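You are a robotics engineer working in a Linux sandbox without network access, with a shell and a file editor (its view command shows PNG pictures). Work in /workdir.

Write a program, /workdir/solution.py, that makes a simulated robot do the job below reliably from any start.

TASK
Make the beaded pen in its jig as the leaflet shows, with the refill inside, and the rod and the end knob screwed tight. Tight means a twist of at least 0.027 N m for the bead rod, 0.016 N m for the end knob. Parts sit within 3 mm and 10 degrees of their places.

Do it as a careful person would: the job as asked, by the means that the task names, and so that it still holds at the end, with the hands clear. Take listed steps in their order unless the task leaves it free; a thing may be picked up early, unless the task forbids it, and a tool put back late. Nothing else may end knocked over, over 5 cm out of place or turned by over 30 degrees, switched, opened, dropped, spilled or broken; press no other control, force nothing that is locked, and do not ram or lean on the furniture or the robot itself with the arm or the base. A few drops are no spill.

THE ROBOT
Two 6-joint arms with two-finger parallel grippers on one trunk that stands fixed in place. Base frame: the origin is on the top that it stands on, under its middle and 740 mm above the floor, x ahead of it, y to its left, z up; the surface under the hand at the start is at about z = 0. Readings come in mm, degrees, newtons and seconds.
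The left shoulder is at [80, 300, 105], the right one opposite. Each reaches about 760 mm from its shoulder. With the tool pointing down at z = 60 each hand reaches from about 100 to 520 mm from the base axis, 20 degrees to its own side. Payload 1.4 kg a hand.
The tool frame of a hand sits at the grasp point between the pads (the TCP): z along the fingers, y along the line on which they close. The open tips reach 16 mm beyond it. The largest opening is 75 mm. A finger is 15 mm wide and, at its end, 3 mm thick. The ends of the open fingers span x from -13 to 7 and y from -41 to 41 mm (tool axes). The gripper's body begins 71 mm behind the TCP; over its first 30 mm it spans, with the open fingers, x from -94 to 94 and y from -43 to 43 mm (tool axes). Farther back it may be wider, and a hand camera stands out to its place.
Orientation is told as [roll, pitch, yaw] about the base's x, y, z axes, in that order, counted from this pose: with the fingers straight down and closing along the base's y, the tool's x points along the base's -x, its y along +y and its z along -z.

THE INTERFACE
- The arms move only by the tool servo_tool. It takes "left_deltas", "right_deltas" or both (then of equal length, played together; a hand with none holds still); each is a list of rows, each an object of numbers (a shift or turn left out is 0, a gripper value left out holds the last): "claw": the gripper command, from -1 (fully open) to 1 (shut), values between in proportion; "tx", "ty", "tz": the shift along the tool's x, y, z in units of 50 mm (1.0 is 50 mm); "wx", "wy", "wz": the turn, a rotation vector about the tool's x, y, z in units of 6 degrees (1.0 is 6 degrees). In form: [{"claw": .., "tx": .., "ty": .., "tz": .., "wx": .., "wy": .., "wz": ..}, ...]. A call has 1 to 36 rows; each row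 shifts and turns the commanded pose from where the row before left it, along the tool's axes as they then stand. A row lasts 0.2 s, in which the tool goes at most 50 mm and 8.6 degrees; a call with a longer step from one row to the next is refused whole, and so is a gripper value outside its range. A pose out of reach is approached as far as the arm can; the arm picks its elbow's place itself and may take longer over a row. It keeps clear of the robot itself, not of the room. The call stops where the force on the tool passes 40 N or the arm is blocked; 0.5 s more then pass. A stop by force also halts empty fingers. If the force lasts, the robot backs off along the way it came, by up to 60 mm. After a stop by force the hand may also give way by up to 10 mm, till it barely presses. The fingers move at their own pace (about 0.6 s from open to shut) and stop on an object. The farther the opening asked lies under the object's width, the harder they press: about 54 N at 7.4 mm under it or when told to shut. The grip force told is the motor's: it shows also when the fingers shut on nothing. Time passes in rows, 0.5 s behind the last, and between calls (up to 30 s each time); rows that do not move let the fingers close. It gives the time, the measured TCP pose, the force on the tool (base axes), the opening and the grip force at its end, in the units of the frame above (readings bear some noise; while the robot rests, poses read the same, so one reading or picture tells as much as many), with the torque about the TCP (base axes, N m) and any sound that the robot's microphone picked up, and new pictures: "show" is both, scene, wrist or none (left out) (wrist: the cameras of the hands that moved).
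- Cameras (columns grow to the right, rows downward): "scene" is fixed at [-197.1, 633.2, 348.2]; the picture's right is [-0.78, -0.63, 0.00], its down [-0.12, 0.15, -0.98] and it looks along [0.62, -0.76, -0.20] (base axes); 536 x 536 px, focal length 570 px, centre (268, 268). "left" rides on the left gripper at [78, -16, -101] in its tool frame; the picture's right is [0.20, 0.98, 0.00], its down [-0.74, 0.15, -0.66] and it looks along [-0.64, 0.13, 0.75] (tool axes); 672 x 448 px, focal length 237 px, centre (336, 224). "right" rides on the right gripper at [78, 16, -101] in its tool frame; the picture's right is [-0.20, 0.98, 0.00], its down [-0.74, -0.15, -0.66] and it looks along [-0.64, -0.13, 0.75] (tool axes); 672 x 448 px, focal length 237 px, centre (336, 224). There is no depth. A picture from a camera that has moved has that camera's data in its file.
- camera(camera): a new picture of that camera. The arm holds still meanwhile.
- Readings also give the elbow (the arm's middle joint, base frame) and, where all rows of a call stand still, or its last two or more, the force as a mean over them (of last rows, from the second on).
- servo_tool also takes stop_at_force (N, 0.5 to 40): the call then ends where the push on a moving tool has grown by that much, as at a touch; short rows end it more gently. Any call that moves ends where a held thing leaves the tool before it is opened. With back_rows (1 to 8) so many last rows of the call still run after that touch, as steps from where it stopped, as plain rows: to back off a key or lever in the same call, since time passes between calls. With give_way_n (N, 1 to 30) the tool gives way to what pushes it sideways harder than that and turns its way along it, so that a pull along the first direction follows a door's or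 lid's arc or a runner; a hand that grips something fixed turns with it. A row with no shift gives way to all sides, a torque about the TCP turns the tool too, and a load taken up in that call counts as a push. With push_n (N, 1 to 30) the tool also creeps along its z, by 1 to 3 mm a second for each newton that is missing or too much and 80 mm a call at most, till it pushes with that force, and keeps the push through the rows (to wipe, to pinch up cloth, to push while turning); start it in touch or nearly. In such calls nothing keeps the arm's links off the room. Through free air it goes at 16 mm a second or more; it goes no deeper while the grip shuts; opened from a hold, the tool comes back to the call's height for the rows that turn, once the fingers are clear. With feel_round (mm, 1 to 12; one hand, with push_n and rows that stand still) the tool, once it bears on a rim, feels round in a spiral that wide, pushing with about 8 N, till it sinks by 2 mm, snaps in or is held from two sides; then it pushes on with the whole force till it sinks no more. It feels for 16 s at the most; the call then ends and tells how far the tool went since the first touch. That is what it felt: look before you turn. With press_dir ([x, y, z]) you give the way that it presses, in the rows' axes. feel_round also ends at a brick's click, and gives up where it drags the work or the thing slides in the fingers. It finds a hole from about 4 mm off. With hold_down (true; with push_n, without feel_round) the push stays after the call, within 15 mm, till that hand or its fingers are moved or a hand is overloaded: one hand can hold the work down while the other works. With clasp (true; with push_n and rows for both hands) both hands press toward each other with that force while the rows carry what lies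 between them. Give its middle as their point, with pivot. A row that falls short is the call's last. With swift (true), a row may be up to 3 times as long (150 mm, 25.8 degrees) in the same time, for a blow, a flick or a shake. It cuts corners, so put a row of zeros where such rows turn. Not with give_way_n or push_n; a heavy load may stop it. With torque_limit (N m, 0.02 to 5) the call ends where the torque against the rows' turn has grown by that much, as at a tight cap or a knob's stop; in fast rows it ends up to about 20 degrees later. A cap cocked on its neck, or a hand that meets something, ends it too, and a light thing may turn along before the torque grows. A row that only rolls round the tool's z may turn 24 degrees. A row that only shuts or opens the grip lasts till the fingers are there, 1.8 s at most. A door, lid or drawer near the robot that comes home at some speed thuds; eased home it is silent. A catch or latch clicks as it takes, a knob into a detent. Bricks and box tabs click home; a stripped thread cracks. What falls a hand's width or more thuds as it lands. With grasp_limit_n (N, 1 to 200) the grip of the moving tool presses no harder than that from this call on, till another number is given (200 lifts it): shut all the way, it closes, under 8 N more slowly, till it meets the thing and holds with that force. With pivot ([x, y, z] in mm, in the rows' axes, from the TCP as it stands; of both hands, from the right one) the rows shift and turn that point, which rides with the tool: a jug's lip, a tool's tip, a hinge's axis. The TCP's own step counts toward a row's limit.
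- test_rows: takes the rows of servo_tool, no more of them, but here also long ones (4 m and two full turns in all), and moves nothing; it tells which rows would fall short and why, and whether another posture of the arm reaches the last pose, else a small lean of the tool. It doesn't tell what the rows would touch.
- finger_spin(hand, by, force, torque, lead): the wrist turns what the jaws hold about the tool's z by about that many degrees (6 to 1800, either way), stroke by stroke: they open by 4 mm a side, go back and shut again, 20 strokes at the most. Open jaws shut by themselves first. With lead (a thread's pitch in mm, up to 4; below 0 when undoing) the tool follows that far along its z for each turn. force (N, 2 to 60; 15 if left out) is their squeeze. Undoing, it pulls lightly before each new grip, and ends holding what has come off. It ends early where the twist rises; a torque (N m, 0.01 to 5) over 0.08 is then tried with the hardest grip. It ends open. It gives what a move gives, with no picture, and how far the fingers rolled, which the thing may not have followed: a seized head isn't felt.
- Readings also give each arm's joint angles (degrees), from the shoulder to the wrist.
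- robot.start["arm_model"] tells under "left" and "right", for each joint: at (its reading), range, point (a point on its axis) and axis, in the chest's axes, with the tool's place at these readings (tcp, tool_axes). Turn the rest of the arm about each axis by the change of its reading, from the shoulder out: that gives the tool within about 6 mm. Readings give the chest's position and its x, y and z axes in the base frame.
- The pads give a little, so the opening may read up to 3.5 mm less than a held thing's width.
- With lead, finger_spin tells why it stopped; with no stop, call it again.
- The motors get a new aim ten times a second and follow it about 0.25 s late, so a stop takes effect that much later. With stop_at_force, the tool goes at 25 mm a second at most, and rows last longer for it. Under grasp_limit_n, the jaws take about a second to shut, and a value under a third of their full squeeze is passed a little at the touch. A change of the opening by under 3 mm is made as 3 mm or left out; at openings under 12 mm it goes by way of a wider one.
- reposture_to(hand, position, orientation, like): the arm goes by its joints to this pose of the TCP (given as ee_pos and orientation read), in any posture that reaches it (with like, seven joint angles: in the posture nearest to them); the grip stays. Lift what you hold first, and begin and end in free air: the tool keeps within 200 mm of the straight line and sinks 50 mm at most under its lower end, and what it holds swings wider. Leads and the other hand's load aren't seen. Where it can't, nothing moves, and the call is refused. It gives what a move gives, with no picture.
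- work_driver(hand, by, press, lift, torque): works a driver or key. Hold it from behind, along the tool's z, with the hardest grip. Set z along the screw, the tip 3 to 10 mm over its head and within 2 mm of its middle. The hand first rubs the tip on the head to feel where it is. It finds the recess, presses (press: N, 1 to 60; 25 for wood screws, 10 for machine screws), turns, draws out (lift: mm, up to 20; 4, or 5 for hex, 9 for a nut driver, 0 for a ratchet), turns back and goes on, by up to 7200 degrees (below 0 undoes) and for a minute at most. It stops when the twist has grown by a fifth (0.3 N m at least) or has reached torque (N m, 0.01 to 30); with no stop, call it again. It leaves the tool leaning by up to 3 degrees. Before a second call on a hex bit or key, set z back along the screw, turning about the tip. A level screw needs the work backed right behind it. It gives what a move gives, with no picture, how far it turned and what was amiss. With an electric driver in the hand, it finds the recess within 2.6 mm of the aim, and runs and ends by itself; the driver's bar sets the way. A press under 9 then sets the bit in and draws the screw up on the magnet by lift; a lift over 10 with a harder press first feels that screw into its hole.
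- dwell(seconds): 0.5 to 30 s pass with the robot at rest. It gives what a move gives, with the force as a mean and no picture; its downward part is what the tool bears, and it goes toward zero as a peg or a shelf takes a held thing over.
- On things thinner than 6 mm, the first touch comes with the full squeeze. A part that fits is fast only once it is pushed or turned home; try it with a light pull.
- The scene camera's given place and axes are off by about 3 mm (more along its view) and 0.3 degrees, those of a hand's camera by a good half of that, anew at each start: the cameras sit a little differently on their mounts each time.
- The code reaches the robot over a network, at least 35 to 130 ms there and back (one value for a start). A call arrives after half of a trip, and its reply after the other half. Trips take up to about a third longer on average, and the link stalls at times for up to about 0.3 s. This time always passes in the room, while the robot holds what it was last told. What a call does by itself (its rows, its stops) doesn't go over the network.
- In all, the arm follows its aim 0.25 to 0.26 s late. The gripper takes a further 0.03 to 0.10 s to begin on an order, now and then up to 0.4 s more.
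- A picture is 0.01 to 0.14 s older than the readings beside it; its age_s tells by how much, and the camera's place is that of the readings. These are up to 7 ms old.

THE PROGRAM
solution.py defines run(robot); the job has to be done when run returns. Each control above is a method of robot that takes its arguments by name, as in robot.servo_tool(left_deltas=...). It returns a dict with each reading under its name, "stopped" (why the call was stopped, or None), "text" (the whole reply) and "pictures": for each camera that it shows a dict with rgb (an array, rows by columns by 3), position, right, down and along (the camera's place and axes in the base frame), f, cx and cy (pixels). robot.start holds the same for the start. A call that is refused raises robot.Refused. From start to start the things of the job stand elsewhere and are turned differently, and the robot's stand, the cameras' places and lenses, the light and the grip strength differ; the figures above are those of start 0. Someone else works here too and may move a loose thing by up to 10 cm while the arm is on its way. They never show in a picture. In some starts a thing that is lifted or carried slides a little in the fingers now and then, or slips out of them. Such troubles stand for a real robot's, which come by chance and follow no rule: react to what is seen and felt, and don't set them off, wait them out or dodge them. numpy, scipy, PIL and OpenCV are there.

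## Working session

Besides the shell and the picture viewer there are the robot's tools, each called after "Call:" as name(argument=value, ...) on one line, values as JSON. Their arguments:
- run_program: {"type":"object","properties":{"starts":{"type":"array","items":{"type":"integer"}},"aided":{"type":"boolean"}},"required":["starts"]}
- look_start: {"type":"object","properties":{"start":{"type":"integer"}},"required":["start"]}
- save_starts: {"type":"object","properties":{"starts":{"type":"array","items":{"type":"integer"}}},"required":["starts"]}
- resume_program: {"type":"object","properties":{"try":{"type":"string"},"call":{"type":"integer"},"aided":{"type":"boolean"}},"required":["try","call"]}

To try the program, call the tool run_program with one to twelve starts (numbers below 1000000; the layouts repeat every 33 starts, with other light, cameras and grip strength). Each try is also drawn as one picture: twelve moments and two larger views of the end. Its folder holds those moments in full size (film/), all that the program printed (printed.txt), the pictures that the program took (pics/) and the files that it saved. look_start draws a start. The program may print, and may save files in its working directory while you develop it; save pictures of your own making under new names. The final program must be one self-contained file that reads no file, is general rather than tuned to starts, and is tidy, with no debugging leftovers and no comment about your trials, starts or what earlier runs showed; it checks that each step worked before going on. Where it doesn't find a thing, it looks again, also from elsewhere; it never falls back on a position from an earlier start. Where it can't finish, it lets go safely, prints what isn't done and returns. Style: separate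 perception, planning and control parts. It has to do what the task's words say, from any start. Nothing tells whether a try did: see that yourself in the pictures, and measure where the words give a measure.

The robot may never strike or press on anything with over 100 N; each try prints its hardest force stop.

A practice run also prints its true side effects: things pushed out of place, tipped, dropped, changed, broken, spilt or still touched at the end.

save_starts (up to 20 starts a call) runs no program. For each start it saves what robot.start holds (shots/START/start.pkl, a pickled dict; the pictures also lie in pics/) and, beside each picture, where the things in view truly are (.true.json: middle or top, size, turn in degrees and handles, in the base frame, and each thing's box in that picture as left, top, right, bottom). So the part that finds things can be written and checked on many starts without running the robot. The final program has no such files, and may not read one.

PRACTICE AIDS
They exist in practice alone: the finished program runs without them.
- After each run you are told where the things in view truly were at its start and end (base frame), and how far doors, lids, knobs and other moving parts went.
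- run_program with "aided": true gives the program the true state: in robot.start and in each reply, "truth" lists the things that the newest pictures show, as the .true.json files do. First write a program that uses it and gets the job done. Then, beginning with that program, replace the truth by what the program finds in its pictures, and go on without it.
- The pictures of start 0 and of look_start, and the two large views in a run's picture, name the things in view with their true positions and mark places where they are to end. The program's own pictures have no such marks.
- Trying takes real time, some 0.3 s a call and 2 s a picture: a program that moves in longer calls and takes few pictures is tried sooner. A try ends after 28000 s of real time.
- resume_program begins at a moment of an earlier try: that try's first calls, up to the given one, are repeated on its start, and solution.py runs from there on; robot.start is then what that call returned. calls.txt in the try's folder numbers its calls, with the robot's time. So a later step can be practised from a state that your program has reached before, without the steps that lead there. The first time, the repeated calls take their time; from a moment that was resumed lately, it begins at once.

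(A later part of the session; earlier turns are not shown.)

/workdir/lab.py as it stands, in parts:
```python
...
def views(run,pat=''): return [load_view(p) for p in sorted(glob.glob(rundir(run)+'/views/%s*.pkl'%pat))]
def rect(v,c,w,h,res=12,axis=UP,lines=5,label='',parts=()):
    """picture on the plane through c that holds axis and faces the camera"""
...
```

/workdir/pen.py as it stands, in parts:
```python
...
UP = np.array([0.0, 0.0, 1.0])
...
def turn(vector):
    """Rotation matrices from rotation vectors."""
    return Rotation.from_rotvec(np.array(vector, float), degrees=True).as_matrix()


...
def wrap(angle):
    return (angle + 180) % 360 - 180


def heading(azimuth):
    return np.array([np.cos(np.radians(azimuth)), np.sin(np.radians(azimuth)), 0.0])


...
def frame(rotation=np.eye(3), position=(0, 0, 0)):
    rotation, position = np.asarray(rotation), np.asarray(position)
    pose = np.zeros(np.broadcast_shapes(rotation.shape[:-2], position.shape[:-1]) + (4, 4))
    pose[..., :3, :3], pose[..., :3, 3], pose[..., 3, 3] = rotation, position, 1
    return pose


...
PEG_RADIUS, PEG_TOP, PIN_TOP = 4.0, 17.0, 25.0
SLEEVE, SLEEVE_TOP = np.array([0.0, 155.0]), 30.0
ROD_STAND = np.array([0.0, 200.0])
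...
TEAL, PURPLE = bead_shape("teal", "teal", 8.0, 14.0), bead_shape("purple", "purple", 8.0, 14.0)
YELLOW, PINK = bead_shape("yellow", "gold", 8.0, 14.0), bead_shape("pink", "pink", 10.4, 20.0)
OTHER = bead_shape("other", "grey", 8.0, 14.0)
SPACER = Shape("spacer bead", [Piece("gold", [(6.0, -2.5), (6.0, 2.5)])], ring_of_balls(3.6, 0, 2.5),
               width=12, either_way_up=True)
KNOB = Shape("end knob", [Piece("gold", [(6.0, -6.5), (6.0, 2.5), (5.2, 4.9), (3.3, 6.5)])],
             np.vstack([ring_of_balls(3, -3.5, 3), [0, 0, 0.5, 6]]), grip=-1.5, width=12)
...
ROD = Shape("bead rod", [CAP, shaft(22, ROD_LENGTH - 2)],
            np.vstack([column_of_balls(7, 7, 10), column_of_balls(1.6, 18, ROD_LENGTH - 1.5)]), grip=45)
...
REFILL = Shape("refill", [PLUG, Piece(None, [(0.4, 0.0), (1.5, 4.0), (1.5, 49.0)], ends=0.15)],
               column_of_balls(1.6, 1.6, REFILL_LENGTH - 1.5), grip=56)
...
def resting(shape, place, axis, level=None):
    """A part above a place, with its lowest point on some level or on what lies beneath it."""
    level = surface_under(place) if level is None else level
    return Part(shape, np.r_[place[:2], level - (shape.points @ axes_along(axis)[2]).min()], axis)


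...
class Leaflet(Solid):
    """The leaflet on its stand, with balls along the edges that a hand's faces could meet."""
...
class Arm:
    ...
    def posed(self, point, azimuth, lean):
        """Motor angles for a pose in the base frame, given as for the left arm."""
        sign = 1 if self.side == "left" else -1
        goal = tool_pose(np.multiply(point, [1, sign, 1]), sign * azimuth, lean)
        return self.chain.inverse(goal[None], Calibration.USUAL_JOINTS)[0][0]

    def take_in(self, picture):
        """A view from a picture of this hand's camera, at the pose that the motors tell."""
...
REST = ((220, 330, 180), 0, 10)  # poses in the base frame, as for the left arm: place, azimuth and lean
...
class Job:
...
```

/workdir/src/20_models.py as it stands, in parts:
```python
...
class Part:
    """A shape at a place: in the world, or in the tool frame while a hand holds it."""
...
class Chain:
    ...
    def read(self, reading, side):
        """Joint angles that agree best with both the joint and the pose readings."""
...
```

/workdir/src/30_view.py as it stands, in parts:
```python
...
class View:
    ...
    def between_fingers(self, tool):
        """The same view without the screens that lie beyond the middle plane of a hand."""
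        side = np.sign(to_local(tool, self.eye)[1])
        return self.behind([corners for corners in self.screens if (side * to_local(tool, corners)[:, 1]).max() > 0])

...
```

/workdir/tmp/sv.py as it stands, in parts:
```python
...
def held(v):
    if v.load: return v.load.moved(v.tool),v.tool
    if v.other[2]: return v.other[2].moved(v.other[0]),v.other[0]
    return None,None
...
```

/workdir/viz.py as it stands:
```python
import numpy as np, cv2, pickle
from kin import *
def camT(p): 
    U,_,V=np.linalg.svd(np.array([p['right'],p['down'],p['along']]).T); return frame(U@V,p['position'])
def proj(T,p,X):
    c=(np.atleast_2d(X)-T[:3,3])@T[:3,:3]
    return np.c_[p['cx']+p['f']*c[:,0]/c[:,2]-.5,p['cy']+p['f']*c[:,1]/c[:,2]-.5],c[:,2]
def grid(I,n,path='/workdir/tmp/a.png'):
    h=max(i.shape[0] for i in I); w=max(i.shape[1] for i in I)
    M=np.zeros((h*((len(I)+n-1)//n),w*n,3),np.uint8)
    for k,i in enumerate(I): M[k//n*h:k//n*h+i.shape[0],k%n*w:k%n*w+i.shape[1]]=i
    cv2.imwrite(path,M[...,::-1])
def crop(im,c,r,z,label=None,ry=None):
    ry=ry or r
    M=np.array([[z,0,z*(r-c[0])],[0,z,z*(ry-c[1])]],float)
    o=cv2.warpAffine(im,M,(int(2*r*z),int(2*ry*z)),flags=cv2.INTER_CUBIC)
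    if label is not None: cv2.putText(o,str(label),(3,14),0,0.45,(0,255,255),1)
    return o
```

```bash
cd /workdir && cat solution.py lab.py tmp/sv.py tmp/ed.py; ls runs | tail -30; ls tmp
```

```text
import sys; sys.path.insert(0,'/workdir')
from lab import *
def run(robot):
    R=Tap(robot); job=Job(R); job.survey()
    def fetch(shape,seat):
        g,part=job.plan_pick(shape,seat); print(shape.name,g.arm.side,'%.1f lean %.0f open %.0f'%(g.score,lean_of(g.tool),g.opening))
        arm=job.pick(g,part); print('   grip',arm.opening,arm.reading[arm.side+'_grip_force'],arm.load.place); return arm
    seat=Seat(np.array([0,0,82.]),np.array([0,0,REFILL_SEAT]),drop=20)
    arm=fetch(REFILL,seat); hold=job.line_up(arm,seat,BARREL_TOP); job.enter(arm,hold,BARREL_TOP,12)
    job.lower(arm,hold,seat.end+hold.short*UP,40); job.let_go(arm); job.mount(REFILL,REFILL_SEAT)
    seat=Seat(np.array([0,0,88.]),np.array([0,0,ROD_SEAT]),twist=30)
    arm=fetch(ROD,seat); hold=job.line_up(arm,seat,85); job.enter(arm,hold,85,10.5); job.rest(arm.other)
    arc=plan_arc(job.scene,arm,75*UP,hold.azimuth); print('arc',arc[0]-arc[-1])
    arm.send(arm.rows_through(presenting(arm.load,74.5*UP,arc[arc<=hold.azimuth]),100))
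    for k in range(11):
        job.stroke(arm,arc,75,10 if k<9 else 35)
        if k>6: arm.look(); tr(R,'rod','barrel')
    job.let_go(arm); job.mount(ROD,ROD_SEAT); level=ROD_SEAT+CAP_HEIGHT
    for shape in BEAD_ORDER:
        seat=Seat(UP*(ROD_TOP+ENTRY_GAP-shape.foot),UP*(level+1-shape.foot),drop=40)
        arm=fetch(shape,seat)
        hold=job.line_up(arm,seat,ROD_TOP)
        job.enter(arm,hold,ROD_TOP,min(12,ROD_TOP-level-1-hold.short)); arm.other.look()
        job.lower(arm,hold,seat.end+hold.short*UP,40); job.let_go(arm); job.mount(shape,level-shape.foot)
        v=arm.look(); m=measure([v],Part(shape,UP*(level-shape.foot)),[1,1,1.5],0); print('   seen',m and m.place,level-shape.foot); tr(R,shape.name)
        level+=shape.height
    save(job,level)
    seat=Seat(UP*(ROD_TOP+ENTRY_GAP+6.5),UP*(level+6.5),twist=30); arm=fetch(KNOB,seat)
    hold=job.line_up(arm,seat,ROD_TOP)
    job.enter(arm,hold,ROD_TOP,5); arm.look(); arm.other.look(); tr(R,'knob'); print(arm.load.moved(arm.tool).place); job.rest(arm.other)
    arc=plan_arc(job.scene,arm,176*UP,hold.azimuth); print('arc',arc[0]-arc[-1])
    z=arm.load.moved(arm.tool).place[2]
    arm.send(arm.rows_through(presenting(arm.load,(z-1)*UP,arc[arc<=hold.azimuth]),100))
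    for f in [4]*22+[6,8,11,15,20,30,45]:
        job.stroke(arm,arc,z,f); v=arm.look(); t={t['name']:t for t in things(R.truth)}
        m=measure([v.between_fingers(arm.tool)],Part(KNOB,arm.load.moved(arm.tool).place*[1,1,0]+z*UP),[0.3,0.3,2],0)
        print(f,arm.reading[arm.side+'_grip_force'],[t.get(n,{}).get('yaw') for n in('end knob','bead rod','pen barrel')],t['end knob']['centre'][2],m and m.place[2].round(1),arm.reading[arm.side+'_wrist_torque'][2])
        z=min(z,t['end knob']['centre'][2])
    job.let_go(arm)
"""dev helpers around pen.py"""
import sys,os,pickle,time,glob; sys.path.insert(0,'/workdir')
import pen
from pen import *
np.set_printoptions(precision=2,suppress=True,linewidth=220)
SHAPES={s.name:s for s in (TEAL,PURPLE,PINK,YELLOW,OTHER,SPACER,KNOB,ROD,REFILL)}
def _shape(n): return SHAPES[n]
Shape.__reduce_ex__=lambda s,p:(_shape,(s.name,)) if SHAPES.get(s.name) is s else object.__reduce_ex__(s,p)
def _vget(v):
    d=dict(v.__dict__); d['rgb']=v.rgb.astype(np.uint8); d['hidden']=np.packbits(v.hidden); return d
def _vset(v,d):
    v.__dict__.update(d); v.rgb=v.rgb.astype(np.float32); v.hidden=np.unpackbits(d['hidden']).reshape(v.rgb.shape[:2])
def _vcopy(v):
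    w=View.__new__(View); w.__dict__.update(v.__dict__); return w
View.__getstate__=_vget; View.__setstate__=_vset; View.__copy__=_vcopy
class Tap:
    """counts calls, keeps the truth"""
    def __init__(s,robot):
        s._r=robot; s.start=dict(robot.start); s.Refused=robot.Refused; s.n=0; s.truth=robot.start.get('truth'); s.last=robot.start; s.O=None
        rod=[t for t in things(s.truth) if t['name']=='bead rod']
        if rod: s.O=np.round((np.array(rod[0]['centre'])*[1,1,0]-[0,200,0])/10)*10
    def __getattr__(s,k):
        if k.startswith('_'): raise AttributeError(k)
        f=getattr(s._r,k)
        def g(**kw):
            r=f(**kw); s.n+=1
            if r.get('truth'): s.truth=r['truth']
            if k!='camera':
                s.last=r
                odd=[l for l in r['text'].split('\n') if not l.startswith(('t:','left_','right_','chest ','left joints allow','right joints allow'))]
                if odd or r.get('stopped'): print('   [%d %s] %s %s'%(s.n,k,r.get('stopped'),' | '.join(odd)[:300]))
            return r
        return g
    def __getstate__(s): return {'n':s.n,'truth':s.truth,'O':s.O,'start0':{k:v for k,v in s.__dict__.get('start',{}).items() if k!='pictures'}}
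    def __setstate__(s,d): s.__dict__.update(d)
def things(t):
    if isinstance(t,dict):
        if 'things' in t: return t['things']
        return [x for v in t.values() for x in things(v)]
    return list(t or [])
KEEP=[True]
_look=Arm.look
def look(s):
    T=s.tool; v=_look(s); v.side=s.side; v.load=s.load; v.other=(s.other.tool,s.other.opening,s.other.load); v.opening=s.opening; v.pen=s.scene.pen; v.n=s.robot.n; v.truth=s.robot.truth; v.O=s.robot.O
    v.jump=pose_error(v.tool,T)
    if KEEP[0]:
        os.makedirs('views',exist_ok=True); pickle.dump(v,open('views/%03d_%s.pkl'%(s.robot.n,s.side[0]),'wb'))
    return v
Arm.look=look
def rundir(run): return glob.glob('/workdir/runs/%s*'%run)[0]
def load_view(p): return pickle.load(open(p,'rb'))
def views(run,pat=''): return [load_view(p) for p in sorted(glob.glob(rundir(run)+'/views/%s*.pkl'%pat))]
def rect(v,c,w,h,res=12,axis=UP,lines=5,label='',parts=()):
    """picture on the plane through c that holds axis and faces the camera"""
    c=np.array(c,float); n=v.eye-c; u=unit(np.cross(axis,n))
    X,Z=np.meshgrid(np.arange(-w,w,1/res),np.arange(h,-h,-1/res))
    im=np.clip(v.sample(v.project(c+X[...,None]*u+Z[...,None]*axis))*1.3,0,255).astype(np.uint8).copy()
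    nn=np.cross(u,axis)
    for part in parts:
        for pc in part.shape.pieces:
            P,px,_=outline(v,part,pc); r=v.ray(px); q=v.eye+r*(((c-v.eye)@nn)/(r@nn))[:,None]-c
            for a,o in zip(q,v.open_at(px)): cv2.circle(im,(int((a@u+w)*res),int((h-a@axis)*res)),0,(0,255,0) if o else (255,0,0),-1)
    if lines:
      for x in range(-(w//lines)*lines,w,lines): cv2.line(im,(int((x+w)*res),0),(int((x+w)*res),8 if x else 20),(0,255,255),1)
      for z in range(int(np.ceil((c[2]-h)/lines))*lines,int(c[2]+h),lines):
        y=int((h-(z-c[2]))*res); cv2.line(im,(0,y),(12,y),(0,255,255),1); cv2.putText(im,str(z),(14,y+4),0,0.4,(0,255,255),1)
    cv2.putText(im,label+' el%.0f'%(90-angle_between(n,UP)),(40,34),0,0.45,(255,255,255),1)
    return im
def tr(R,*names):
    print('   TRUE',' | '.join('%s %s y%d t%d'%(t['name'],(np.array(t['centre'])-R.O).astype(int),t['yaw'],t['tilt']) for t in things(R.truth) if any(n in t['name'] for n in names)))
def save(job,*x):
    pickle.dump((job,)+x,open('state_%d.pkl'%job.robot.n,'wb')); print('state',job.robot.n)
def restore(robot,run,n):
    x=pickle.load(open(rundir(run)+'/state_%d.pkl'%n,'rb')); R=x[0].robot; R._r=robot
    if robot: R.start=robot.start; R.Refused=robot.Refused; R.last=robot.start
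    return x
_send=Arm.send
VERB=[1.5]
def send(self,rows,**o):
    aim=self.aim; ok=_send(self,rows,**o); d=self.joints-aim
    if np.abs(d).max()>VERB[0]: print('   [%d] %s off aim'%(self.robot.n,self.side),d,'rows',len(rows),'F',self.reading[self.side+'_ft_force'])
    return ok
Arm.send=send
_settle=Arm.settle
def settle(s,*a,**k):
    n=s.robot.n; m=_settle(s,*a,**k); print('   settle x%d'%(s.robot.n-n),m); return m
Arm.settle=settle
_sight=Job.sight
def sight(s,arm):
    l0=arm.load; _sight(s,arm); l=arm.load.moved(arm.tool); f=l.at(l.shape.foot); p=s.on_pen(f[2])
    print('   [%d] sight inhand'%s.robot.n,arm.load.place-l0.place,'%.1fdeg'%angle_between(arm.load.axis,l0.axis),'foot',f,'off',(f-p)[:2],'pen tilt %.1f'%angle_between(s.scene.pen.axis,UP))
Job.sight=sight
import sys; sys.path.insert(0,'/workdir')
from lab import *
from viz import grid
def held(v):
    if v.load: return v.load.moved(v.tool),v.tool
    if v.other[2]: return v.other[2].moved(v.other[0]),v.other[0]
    return None,None
def show(run,ns,w=16,h=26,res=9,cols=6,fit=True):
    I=[]
    for n in ns:
        v=views(run,'%03d'%int(n))[0]; part,tool=held(v)
        u=v.between_fingers(tool); f=fit_outline([u],part,2.0,0 if part.shape.is_ball else 3,blur=.25)
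        marks=v.pen.shape.pieces
        g=fit_outline([v.behind(v.screens+[to_world(f.part.pose,p.points) for p in part.shape.pieces])],v.pen,[.8,.8,.5],1.5,marks,blur=.25)
        print(n,v.side,'screws',v.screws,'jump',v.jump[:3],'sup %.2f pts %d'%(f.support,f.points),f.change,'| pen %.2f %d'%(g.support,g.points),g.change is not None and g.change[3:])
        I.append(rect(u,part.at(part.shape.foot-6),w,h,res,parts=[f.part if fit else part,Part(Shape('m',marks),g.part.place,g.part.axis)],label=str(n)))
    grid(I,cols)
if __name__=='__main__': show(sys.argv[1],sys.argv[2:])
def sub(path, old, new, count=1):
    path='/workdir/src/'+path if not path.startswith('/') else path
    import glob
    path=glob.glob(path+'*')[0]
    s=open(path).read(); assert s.count(old)>=1,(path,old); open(path,'w').write(s.replace(old,new,count))
def cut(path, start, end, new):
    import glob
    path=glob.glob('/workdir/src/'+path+'*')[0]
    s=open(path).read(); a=s.index(start); b=s.index(end,a) if end else len(s); open(path,'w').write(s[:a]+new+s[b:])
002_start1
004_start0
005_start0
005_start2
006_start11
006_start13
006_start2
007_start11
008_start11
009_start11
010_start11
011_start11
012_start11
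013_start11
014_start11
015_start3
016_start0
016_start20
016_start24
016_start28
016_start35
016_start6
017_start3
018_start3
019_start3
020_start3
021_start3
022_start3
023_start3
a.png
an1.py
an2.py
an3.py
an4.py
b.png
col.py
dry.py
ed.py
m.png
mont.py
pnp.pkl
reach.py
shots.pkl
sv.py
t1.py
t2.py
t3.py
t4.py
tab.py
tips.py
v1.py
v2.py
v3.py
v4.py
w1.py
```

View /workdir/start0/pics/000_scene.png

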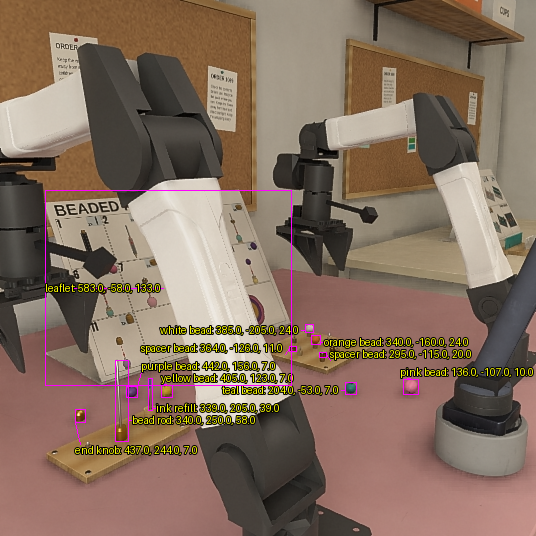

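```bash
cd /workdir && cat runs/023_start3/printed.txt | cut -c1-220 | head -80; ls runs/023_start3/views; cat viz.py | head -40
```

```text
refill left 9.2 lean 25 open 15
   settle x0 [ 0.44 -0.24  0.07]
   grip 2.3 8.1 [24.09  0.05 61.09]
   [48] sight inhand [-1.68  0.11  0.69] 0.9deg foot [ 4.02 -0.73 91.16] off [ 3.74 -0.66] pen tilt 0.2
   settle x3 [0.03 0.3  0.98]
   [54] sight inhand [ 2.38 -0.63 -4.  ] 0.3deg foot [-2.81  2.06 83.06] off [-3.05  2.37] pen tilt 0.4
   settle x4 [ 0.2   0.29 -0.03]
   [60] sight inhand [-2.65  0.53  2.59] 0.2deg foot [ 2.63 -3.12 80.3 ] off [ 2.07 -2.78] pen tilt 0.7
   settle x1 [-0.25  0.07 -0.52]
   [63] sight inhand [-0.01 -0.01  0.03] 0.1deg foot [ 1.37 -0.32 82.15] off [ 1.27 -0.14] pen tilt 0.4
   settle x4 [-0.02 -0.02  0.32]
bead rod left 9.7 lean 25 open 15
   settle x2 [-0.09 -0.34 -0.99]
   grip 2.3 10.0 [20.47  0.14 52.15]
   [89] sight inhand [-0.23  0.09 -0.43] 0.9deg foot [-0.07  0.05 98.55] off [-0.29  0.71] pen tilt 0.6
   settle x3 [ 0.5  -0.16 -0.2 ]
   [95] sight inhand [ 0.08 -0.06  0.13] 1.1deg foot [-0.35 -0.39 87.5 ] off [-0.72 -0.03] pen tilt 0.4
arc 120.0
   TRUE bead rod [ -1   0 124] y-25 t1 | pen barrel [ 0  0 44] y-94 t1
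   TRUE bead rod [  0   0 124] y-110 t0 | pen barrel [ 0  0 44] y-96 t0
   TRUE bead rod [  0   0 124] y-131 t0 | pen barrel [ 0  0 44] y-96 t0
   TRUE bead rod [  0   0 124] y-131 t0 | pen barrel [ 0  0 44] y-96 t0
teal bead right 9.1 lean 25 open 28
Traceback (most recent call last):
  File "solution.py", line 21, in run
    arm=fetch(shape,seat)
  File "solution.py", line 7, in fetch
    arm=job.pick(g,part); print('   grip',arm.opening,arm.reading[arm.side+'_grip_force'],arm.load.place); return arm
  File "/workdir/pen.py", line 1596, in pick
    raise Trouble("the %s is not where it was" % part.shape.name)
pen.Trouble: the teal bead is not where it was
005_l.pkl
007_l.pkl
009_l.pkl
011_l.pkl
013_l.pkl
015_l.pkl
017_l.pkl
021_r.pkl
023_r.pkl
025_r.pkl
027_r.pkl
029_r.pkl
031_r.pkl
033_r.pkl
036_l.pkl
040_l.pkl
042_l.pkl
047_l.pkl
048_r.pkl
053_l.pkl
054_r.pkl
059_l.pkl
060_r.pkl
062_l.pkl
063_r.pkl
075_l.pkl
079_l.pkl
083_l.pkl
088_l.pkl
089_r.pkl
094_l.pkl
095_r.pkl
132_l.pkl
137_l.pkl
142_l.pkl
147_l.pkl
152_r.pkl
import numpy as np, cv2, pickle
from kin import *
def camT(p): 
    U,_,V=np.linalg.svd(np.array([p['right'],p['down'],p['along']]).T); return frame(U@V,p['position'])
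def proj(T,p,X):
    c=(np.atleast_2d(X)-T[:3,3])@T[:3,:3]
    return np.c_[p['cx']+p['f']*c[:,0]/c[:,2]-.5,p['cy']+p['f']*c[:,1]/c[:,2]-.5],c[:,2]
def grid(I,n,path='/workdir/tmp/a.png'):
    h=max(i.shape[0] for i in I); w=max(i.shape[1] for i in I)
    M=np.zeros((h*((len(I)+n-1)//n),w*n,3),np.uint8)
    for k,i in enumerate(I): M[k//n*h:k//n*h+i.shape[0],k%n*w:k%n*w+i.shape[1]]=i
    cv2.imwrite(path,M[...,::-1])
def crop(im,c,r,z,label=None,ry=None):
    ry=ry or r
    M=np.array([[z,0,z*(r-c[0])],[0,z,z*(ry-c[1])]],float)
    o=cv2.warpAffine(im,M,(int(2*r*z),int(2*ry*z)),flags=cv2.INTER_CUBIC)
    if label is not None: cv2.putText(o,str(label),(3,14),0,0.45,(0,255,255),1)
    return o
```

```bash
cd /workdir && python3 - <<'E'
import sys; sys.path.insert(0,'/workdir/tmp')
from sv import *
I=[]
for n in (47,48,53,54,59,60,62,63):
    v=views('023','%03d'%n)[0]; part,tool=held(v)
    u=v.between_fingers(tool)
    I.append(rect(u,part.at(22),16,46,7,parts=[part],label=str(n)))
grid(I,8)
v=views('023','048')[0]
cv2.imwrite('/workdir/tmp/b.png',np.vstack([v.rgb,views('023','047')[0].rgb]).astype(np.uint8)[...,::-1])
E
```

```text
(no output)
```

View /workdir/tmp/a.png

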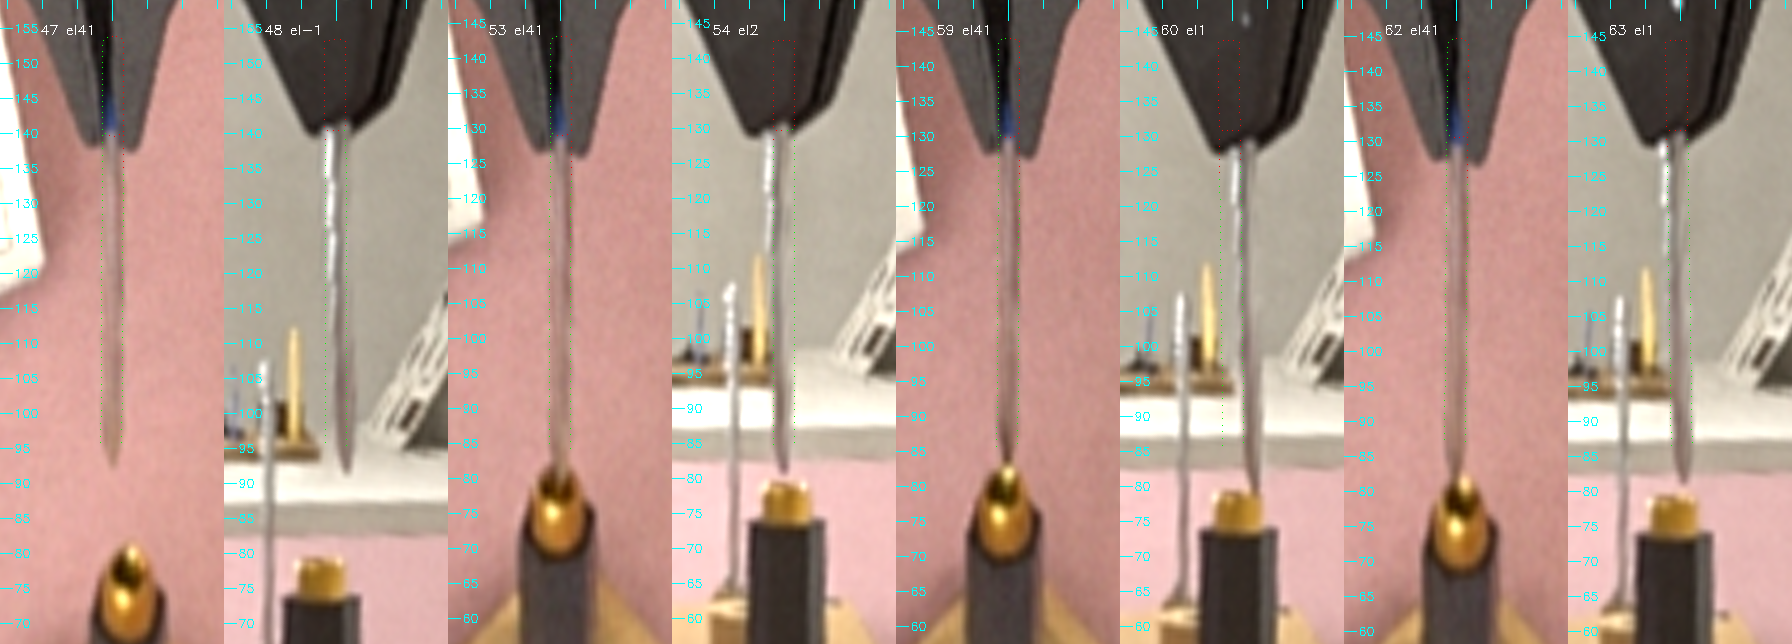

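View /workdir/tmp/b.png

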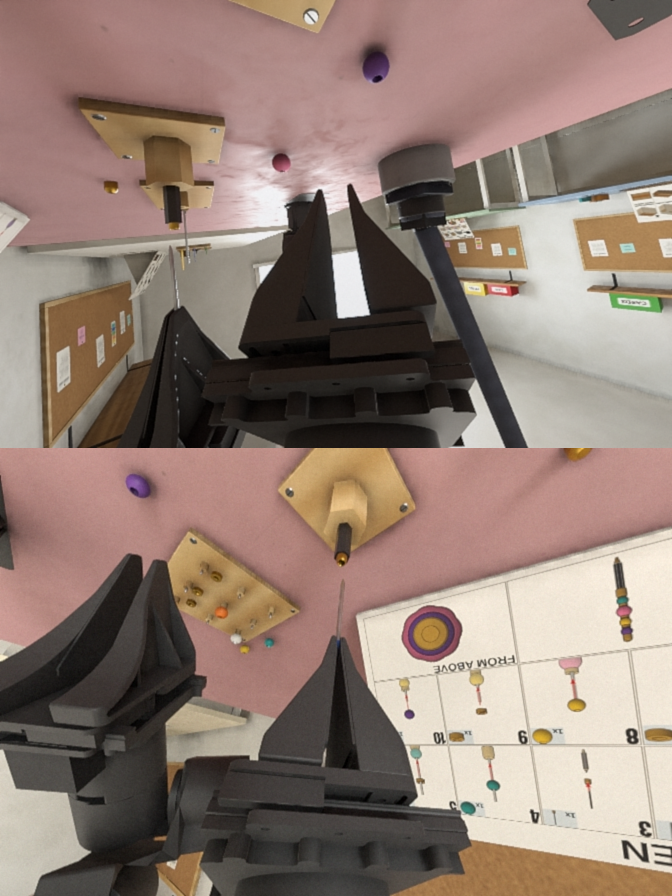

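```bash
cd /workdir && cat tmp/w1.py tmp/tab.py | cut -c1-200; cat tmp/dry.py | head -40 | cut -c1-200; ls shots/0 shots/0/pics; python3 -c "
import json,glob
print(open(glob.glob('shots/0/pics/*scene*.true.json')[0]).read()[:900])"
```

```text
import sys; sys.path.insert(0,'/workdir')
from lab import *
job,level=restore(None,'020',253)
L,Rt=job.arms; scene=job.scene
v=views('020','267')[0]
for holder,arm in((Rt,L),(L,Rt)):
   holder.load=v.load; holder.opening=10.6; arm.load=None
   for off in(-45,-30,-15,0,15,30,45):
    T=presenting(holder.load,UP*189,holder.outward([0,0,0])+off); q,ok=holder.solve(T)
    if not ok[0]: print(off,'no'); continue
    holder.joints=q[0]; t=time.time(); q=plan_watch(scene,arm,holder,-70*UP); t=time.time()-t
    C=arm.calibration.tools(q)[0]@arm.calibration.mount; r=C[:3,3]-UP*186.5; l=to_local(C,UP*186.5)
    print(holder.side,off,'rel %.0f el %.0f d %.0f depth %.0f'%(wrap(azimuth_of(r)-azimuth_of(holder.tool[:3,0])),90-angle_between(r,UP),np.linalg.norm(r),l[2]),l[:2]/l[2],'%.1fs'%t)
   holder.joints=holder.posed(*REST)
import json,os,pickle
for s in list(range(36))+[66,67]:
    T={}
    for c in ['scene','left','right']:
        t=json.load(open(f'shots/{s}/pics/000_{c}.true.json'))
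        for o in t['things']: T[(o['name'],tuple(o['centre']))]=o
    d=pickle.load(open(f'shots/{s}/start.pkl','rb'))
    out=[]
    for (n,c),o in sorted(T.items()):
        if n in('ink refill','white bead','orange bead','pen barrel'): continue
        out.append(f"{n.split()[0][:4]}({c[0]:.0f},{c[1]:.0f},{c[2]:.0f}"+(f" T{o['tilt']}" if o['tilt'] else '')+(f" y{o['yaw']:.0f}" if n=='leaflet' else '')+')')
    if s>=20: print(s,' '.join(out), d['scene']['position'] if 'scene' in d else d['pictures']['scene']['position'])
import sys; sys.path.insert(0,'/workdir')
import pickle,runpy,os
st=pickle.load(open('/workdir/shots/11/start.pkl','rb'))
class F:
    start=st
    def servo_tool(s,**k): return st
    def camera(s,camera): return {'pictures':{camera:None}}
os.chdir('/workdir/tmp')
runpy.run_path('/workdir/solution.py')['run'](F())
shots/0:
pics
start.pkl

shots/0/pics:
000_left.json
000_left.png
000_left.true.json
000_right.json
000_right.png
000_right.true.json
000_scene.json
000_scene.png
000_scene.true.json
{"time_s": 0.0, "things": [{"name": "ink refill", "centre": [339.0, 205.0, 39.0], "size": [3.0, 3.0, 62.0], "yaw": -90.0, "tilt": 2, "foot_top_z": [8.0, 70.0], "box": [148, 378, 152, 410]}, {"name": "teal bead", "centre": [204.0, -53.0, 7.0], "size": [16.0, 16.0, 14.0], "yaw": -156.0, "tilt": 0, "foot_top_z": [0.0, 14.0], "box": [345, 382, 356, 394]}, {"name": "spacer bead", "centre": [295.0, -115.0, 20.0], "size": [12.0, 12.0, 5.0], "yaw": -90.0, "tilt": 0, "foot_top_z": [17.0, 22.0], "box": [319, 352, 326, 357]}, {"name": "pink bead", "centre": [136.0, -107.0, 10.0], "size": [21.0, 21.0, 20.0], "yaw": -52.0, "tilt": 57, "foot_top_z": [-7.0, 27.0], "box": [403, 379, 418, 394]}, {"name": "spacer bead", "centre": [364.0, -126.0, 11.0], "size": [12.0, 12.0, 5.0],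 "yaw": -93.0, "tilt": 0, "foot_top_z": [8.0, 13.0], "box": [289, 346, 296, 351]}, {"name": "yellow bead", "centre": [405.0, 123.
```

```bash
cd /workdir && cat > off.py <<'E'
"""offline jobs from saved starts"""
from lab import *
import json
NAMES={'teal bead':TEAL,'purple bead':PURPLE,'pink bead':PINK,'yellow bead':YELLOW,'white bead':OTHER,'orange bead':OTHER,'spacer bead':SPACER,'end knob':KNOB,'bead rod':ROD,'ink refill':REFILL}
class Fake:
    class Refused(Exception): pass
    def __init__(s,st): s.start=st; s.n=0
def truth(s):
    T={}
    for q in (s,s+33,s+66):
      if not os.path.exists(f'/workdir/shots/{q}'): continue
      for c in ['scene','left','right']:
        for o in json.load(open(f'/workdir/shots/{q}/pics/000_{c}.true.json'))['things']:
            if not any(k[0]==o['name'] and np.linalg.norm(np.subtract(k[1],o['centre']))<4 for k in T): T[(o['name'],tuple(o['centre']))]=o
      break
    return list(T.values())
def offline(s,seed=0):
    rnd=np.random.default_rng(seed+s)
    job=Job(Fake(pickle.load(open(f'/workdir/shots/{s}/start.pkl','rb')))); T=truth(s)
    ref=[o for o in T if o['name']=='bead rod']
    O=np.round((np.array(ref[0]['centre'])*[1,1,0]-[0,200,0])/10)*10 if ref else np.round(np.array([o for o in T if o['name']=='pen barrel'][0]['centre'])*[1,1,0]/10)*10
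    job.O=O
    for a in job.arms:
        a.calibration.placement=frame(position=-O); a.take_in(job.robot.start['pictures'][a.side]); a.joints=a.aim=a.posed(*REST)
    for o in T:
        c=np.array(o['centre'])-O
        if o['name']=='leaflet':
            R=turn([0,0,wrap(o['yaw']+90) if abs(wrap(o['yaw']+90))<40 else wrap(o['yaw']-90) if abs(wrap(o['yaw']-90))<40 else o['yaw']]); job.scene.leaflet=Leaflet(frame(R,c*[1,1,0]-R@[96,0,0]))
        if o['name'] in NAMES:
            sh=NAMES[o['name']]; t=o['tilt'] if o['tilt']>5 else 0
            ax=turn(heading(rnd.uniform(0,360))*t)@UP
            if sh.either_way_up and ax[2]<0: ax=-ax
            if sh in(ROD,REFILL): p=Part(sh,np.r_[ROD_STAND if sh is ROD else SLEEVE,8.])
            else: p=resting(sh,c,ax,PEG_TOP if c[2]>18.5 else None) if not(sh is SPACER and t) else Part(sh,c,ax)
            job.scene.parts.append(p)
    return job
E
python3 - <<'E'
import sys; sys.path.insert(0,'/workdir')
from off import *
for s in range(33):
    T=truth(s); job=offline(s)
    print(s,job.O[:2],len(job.scene.parts),'leaf' if job.scene.leaflet else 'NOLEAF',[(o['name'][:4],o['tilt'],(np.array(o['centre'])-job.O).astype(int).tolist()) for o in T if o['tilt']>5 and o['name']!='leaflet'], [ (o['yaw'],o['size']) for o in T if o['name']=='leaflet'][:1] if s<3 else '')
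E
```

```text
0 [340.  50.] 11 leaf [('pink', 57, [-204, -157, 10])] [(-96.0, [420.0, 193.0, 265.0])]
1 [290. -50.] 12 leaf [] [(-93.0, [420.0, 193.0, 265.0])]
2 [340. 100.] 12 leaf [] [(-92.0, [420.0, 193.0, 265.0])]
3 [290.   0.] 8 leaf [] 
4 [340. 150.] 12 leaf [] 
5 [340.  50.] 11 leaf [('pink', 79, [106, -124, 10]), ('yell', 100, [60, 197, 7])] 
6 [340.  50.] 12 leaf [('spac', 52, [-36, -206, 14])] 
7 [340. 150.] 12 leaf [('pink', 101, [102, 14, 10])] 
8 [340.  50.] 12 leaf [] 
9 [340.  50.] 12 leaf [] 
10 [340.   0.] 12 leaf [] 
11 [340. -50.] 12 leaf [] 
12 [340.   0.] 12 leaf [('teal', 80, [-46, 115, 7])] 
13 [290.  50.] 12 leaf [] 
14 [340.   0.] 12 leaf [('spac', 47, [35, -212, 14])] 
15 [340.  50.] 12 leaf [('pink', 101, [30, -200, 18]), ('spac', 51, [-9, -257, 14]), ('spac', 53, [-39, -217, 14])] 
16 [290.  50.] 9 leaf [] 
17 [340.   0.] 12 leaf [] 
18 [340.   0.] 12 leaf [('yell', 80, [-32, -75, 7])] 
19 [340.  50.] 12 leaf [] 
20 [340.  50.] 10 leaf [('end ', 90, [-74, 285, 6])] 
21 [340.   0.] 12 leaf [] 
22 [340. -50.] 12 leaf [('yell', 60, [79, 30, 7])] 
23 [290.   0.] 11 leaf [('pink', 79, [14, 100, 10])] 
24 [290.  50.] 12 leaf [('spac', 47, [-36, -160, 14]), ('pink', 180, [0, -333, 10]), ('spac', 90, [43, -221, 14])] 
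25 [290. -50.] 11 leaf [('purp', 80, [-60, -320, 7])] 
26 [340.   0.] 10 leaf [] 
27 [340.   0.] 12 leaf [('yell', 120, [-24, -78, 7])] 
28 [290.   0.] 11 leaf [] 
29 [340. -50.] 11 leaf [] 
30 [290. -50.] 11 leaf [] 
31 [340.  50.] 12 leaf [('purp', 80, [-7, 78, 7])] 
32 [340.   0.] 11 leaf [] 
```

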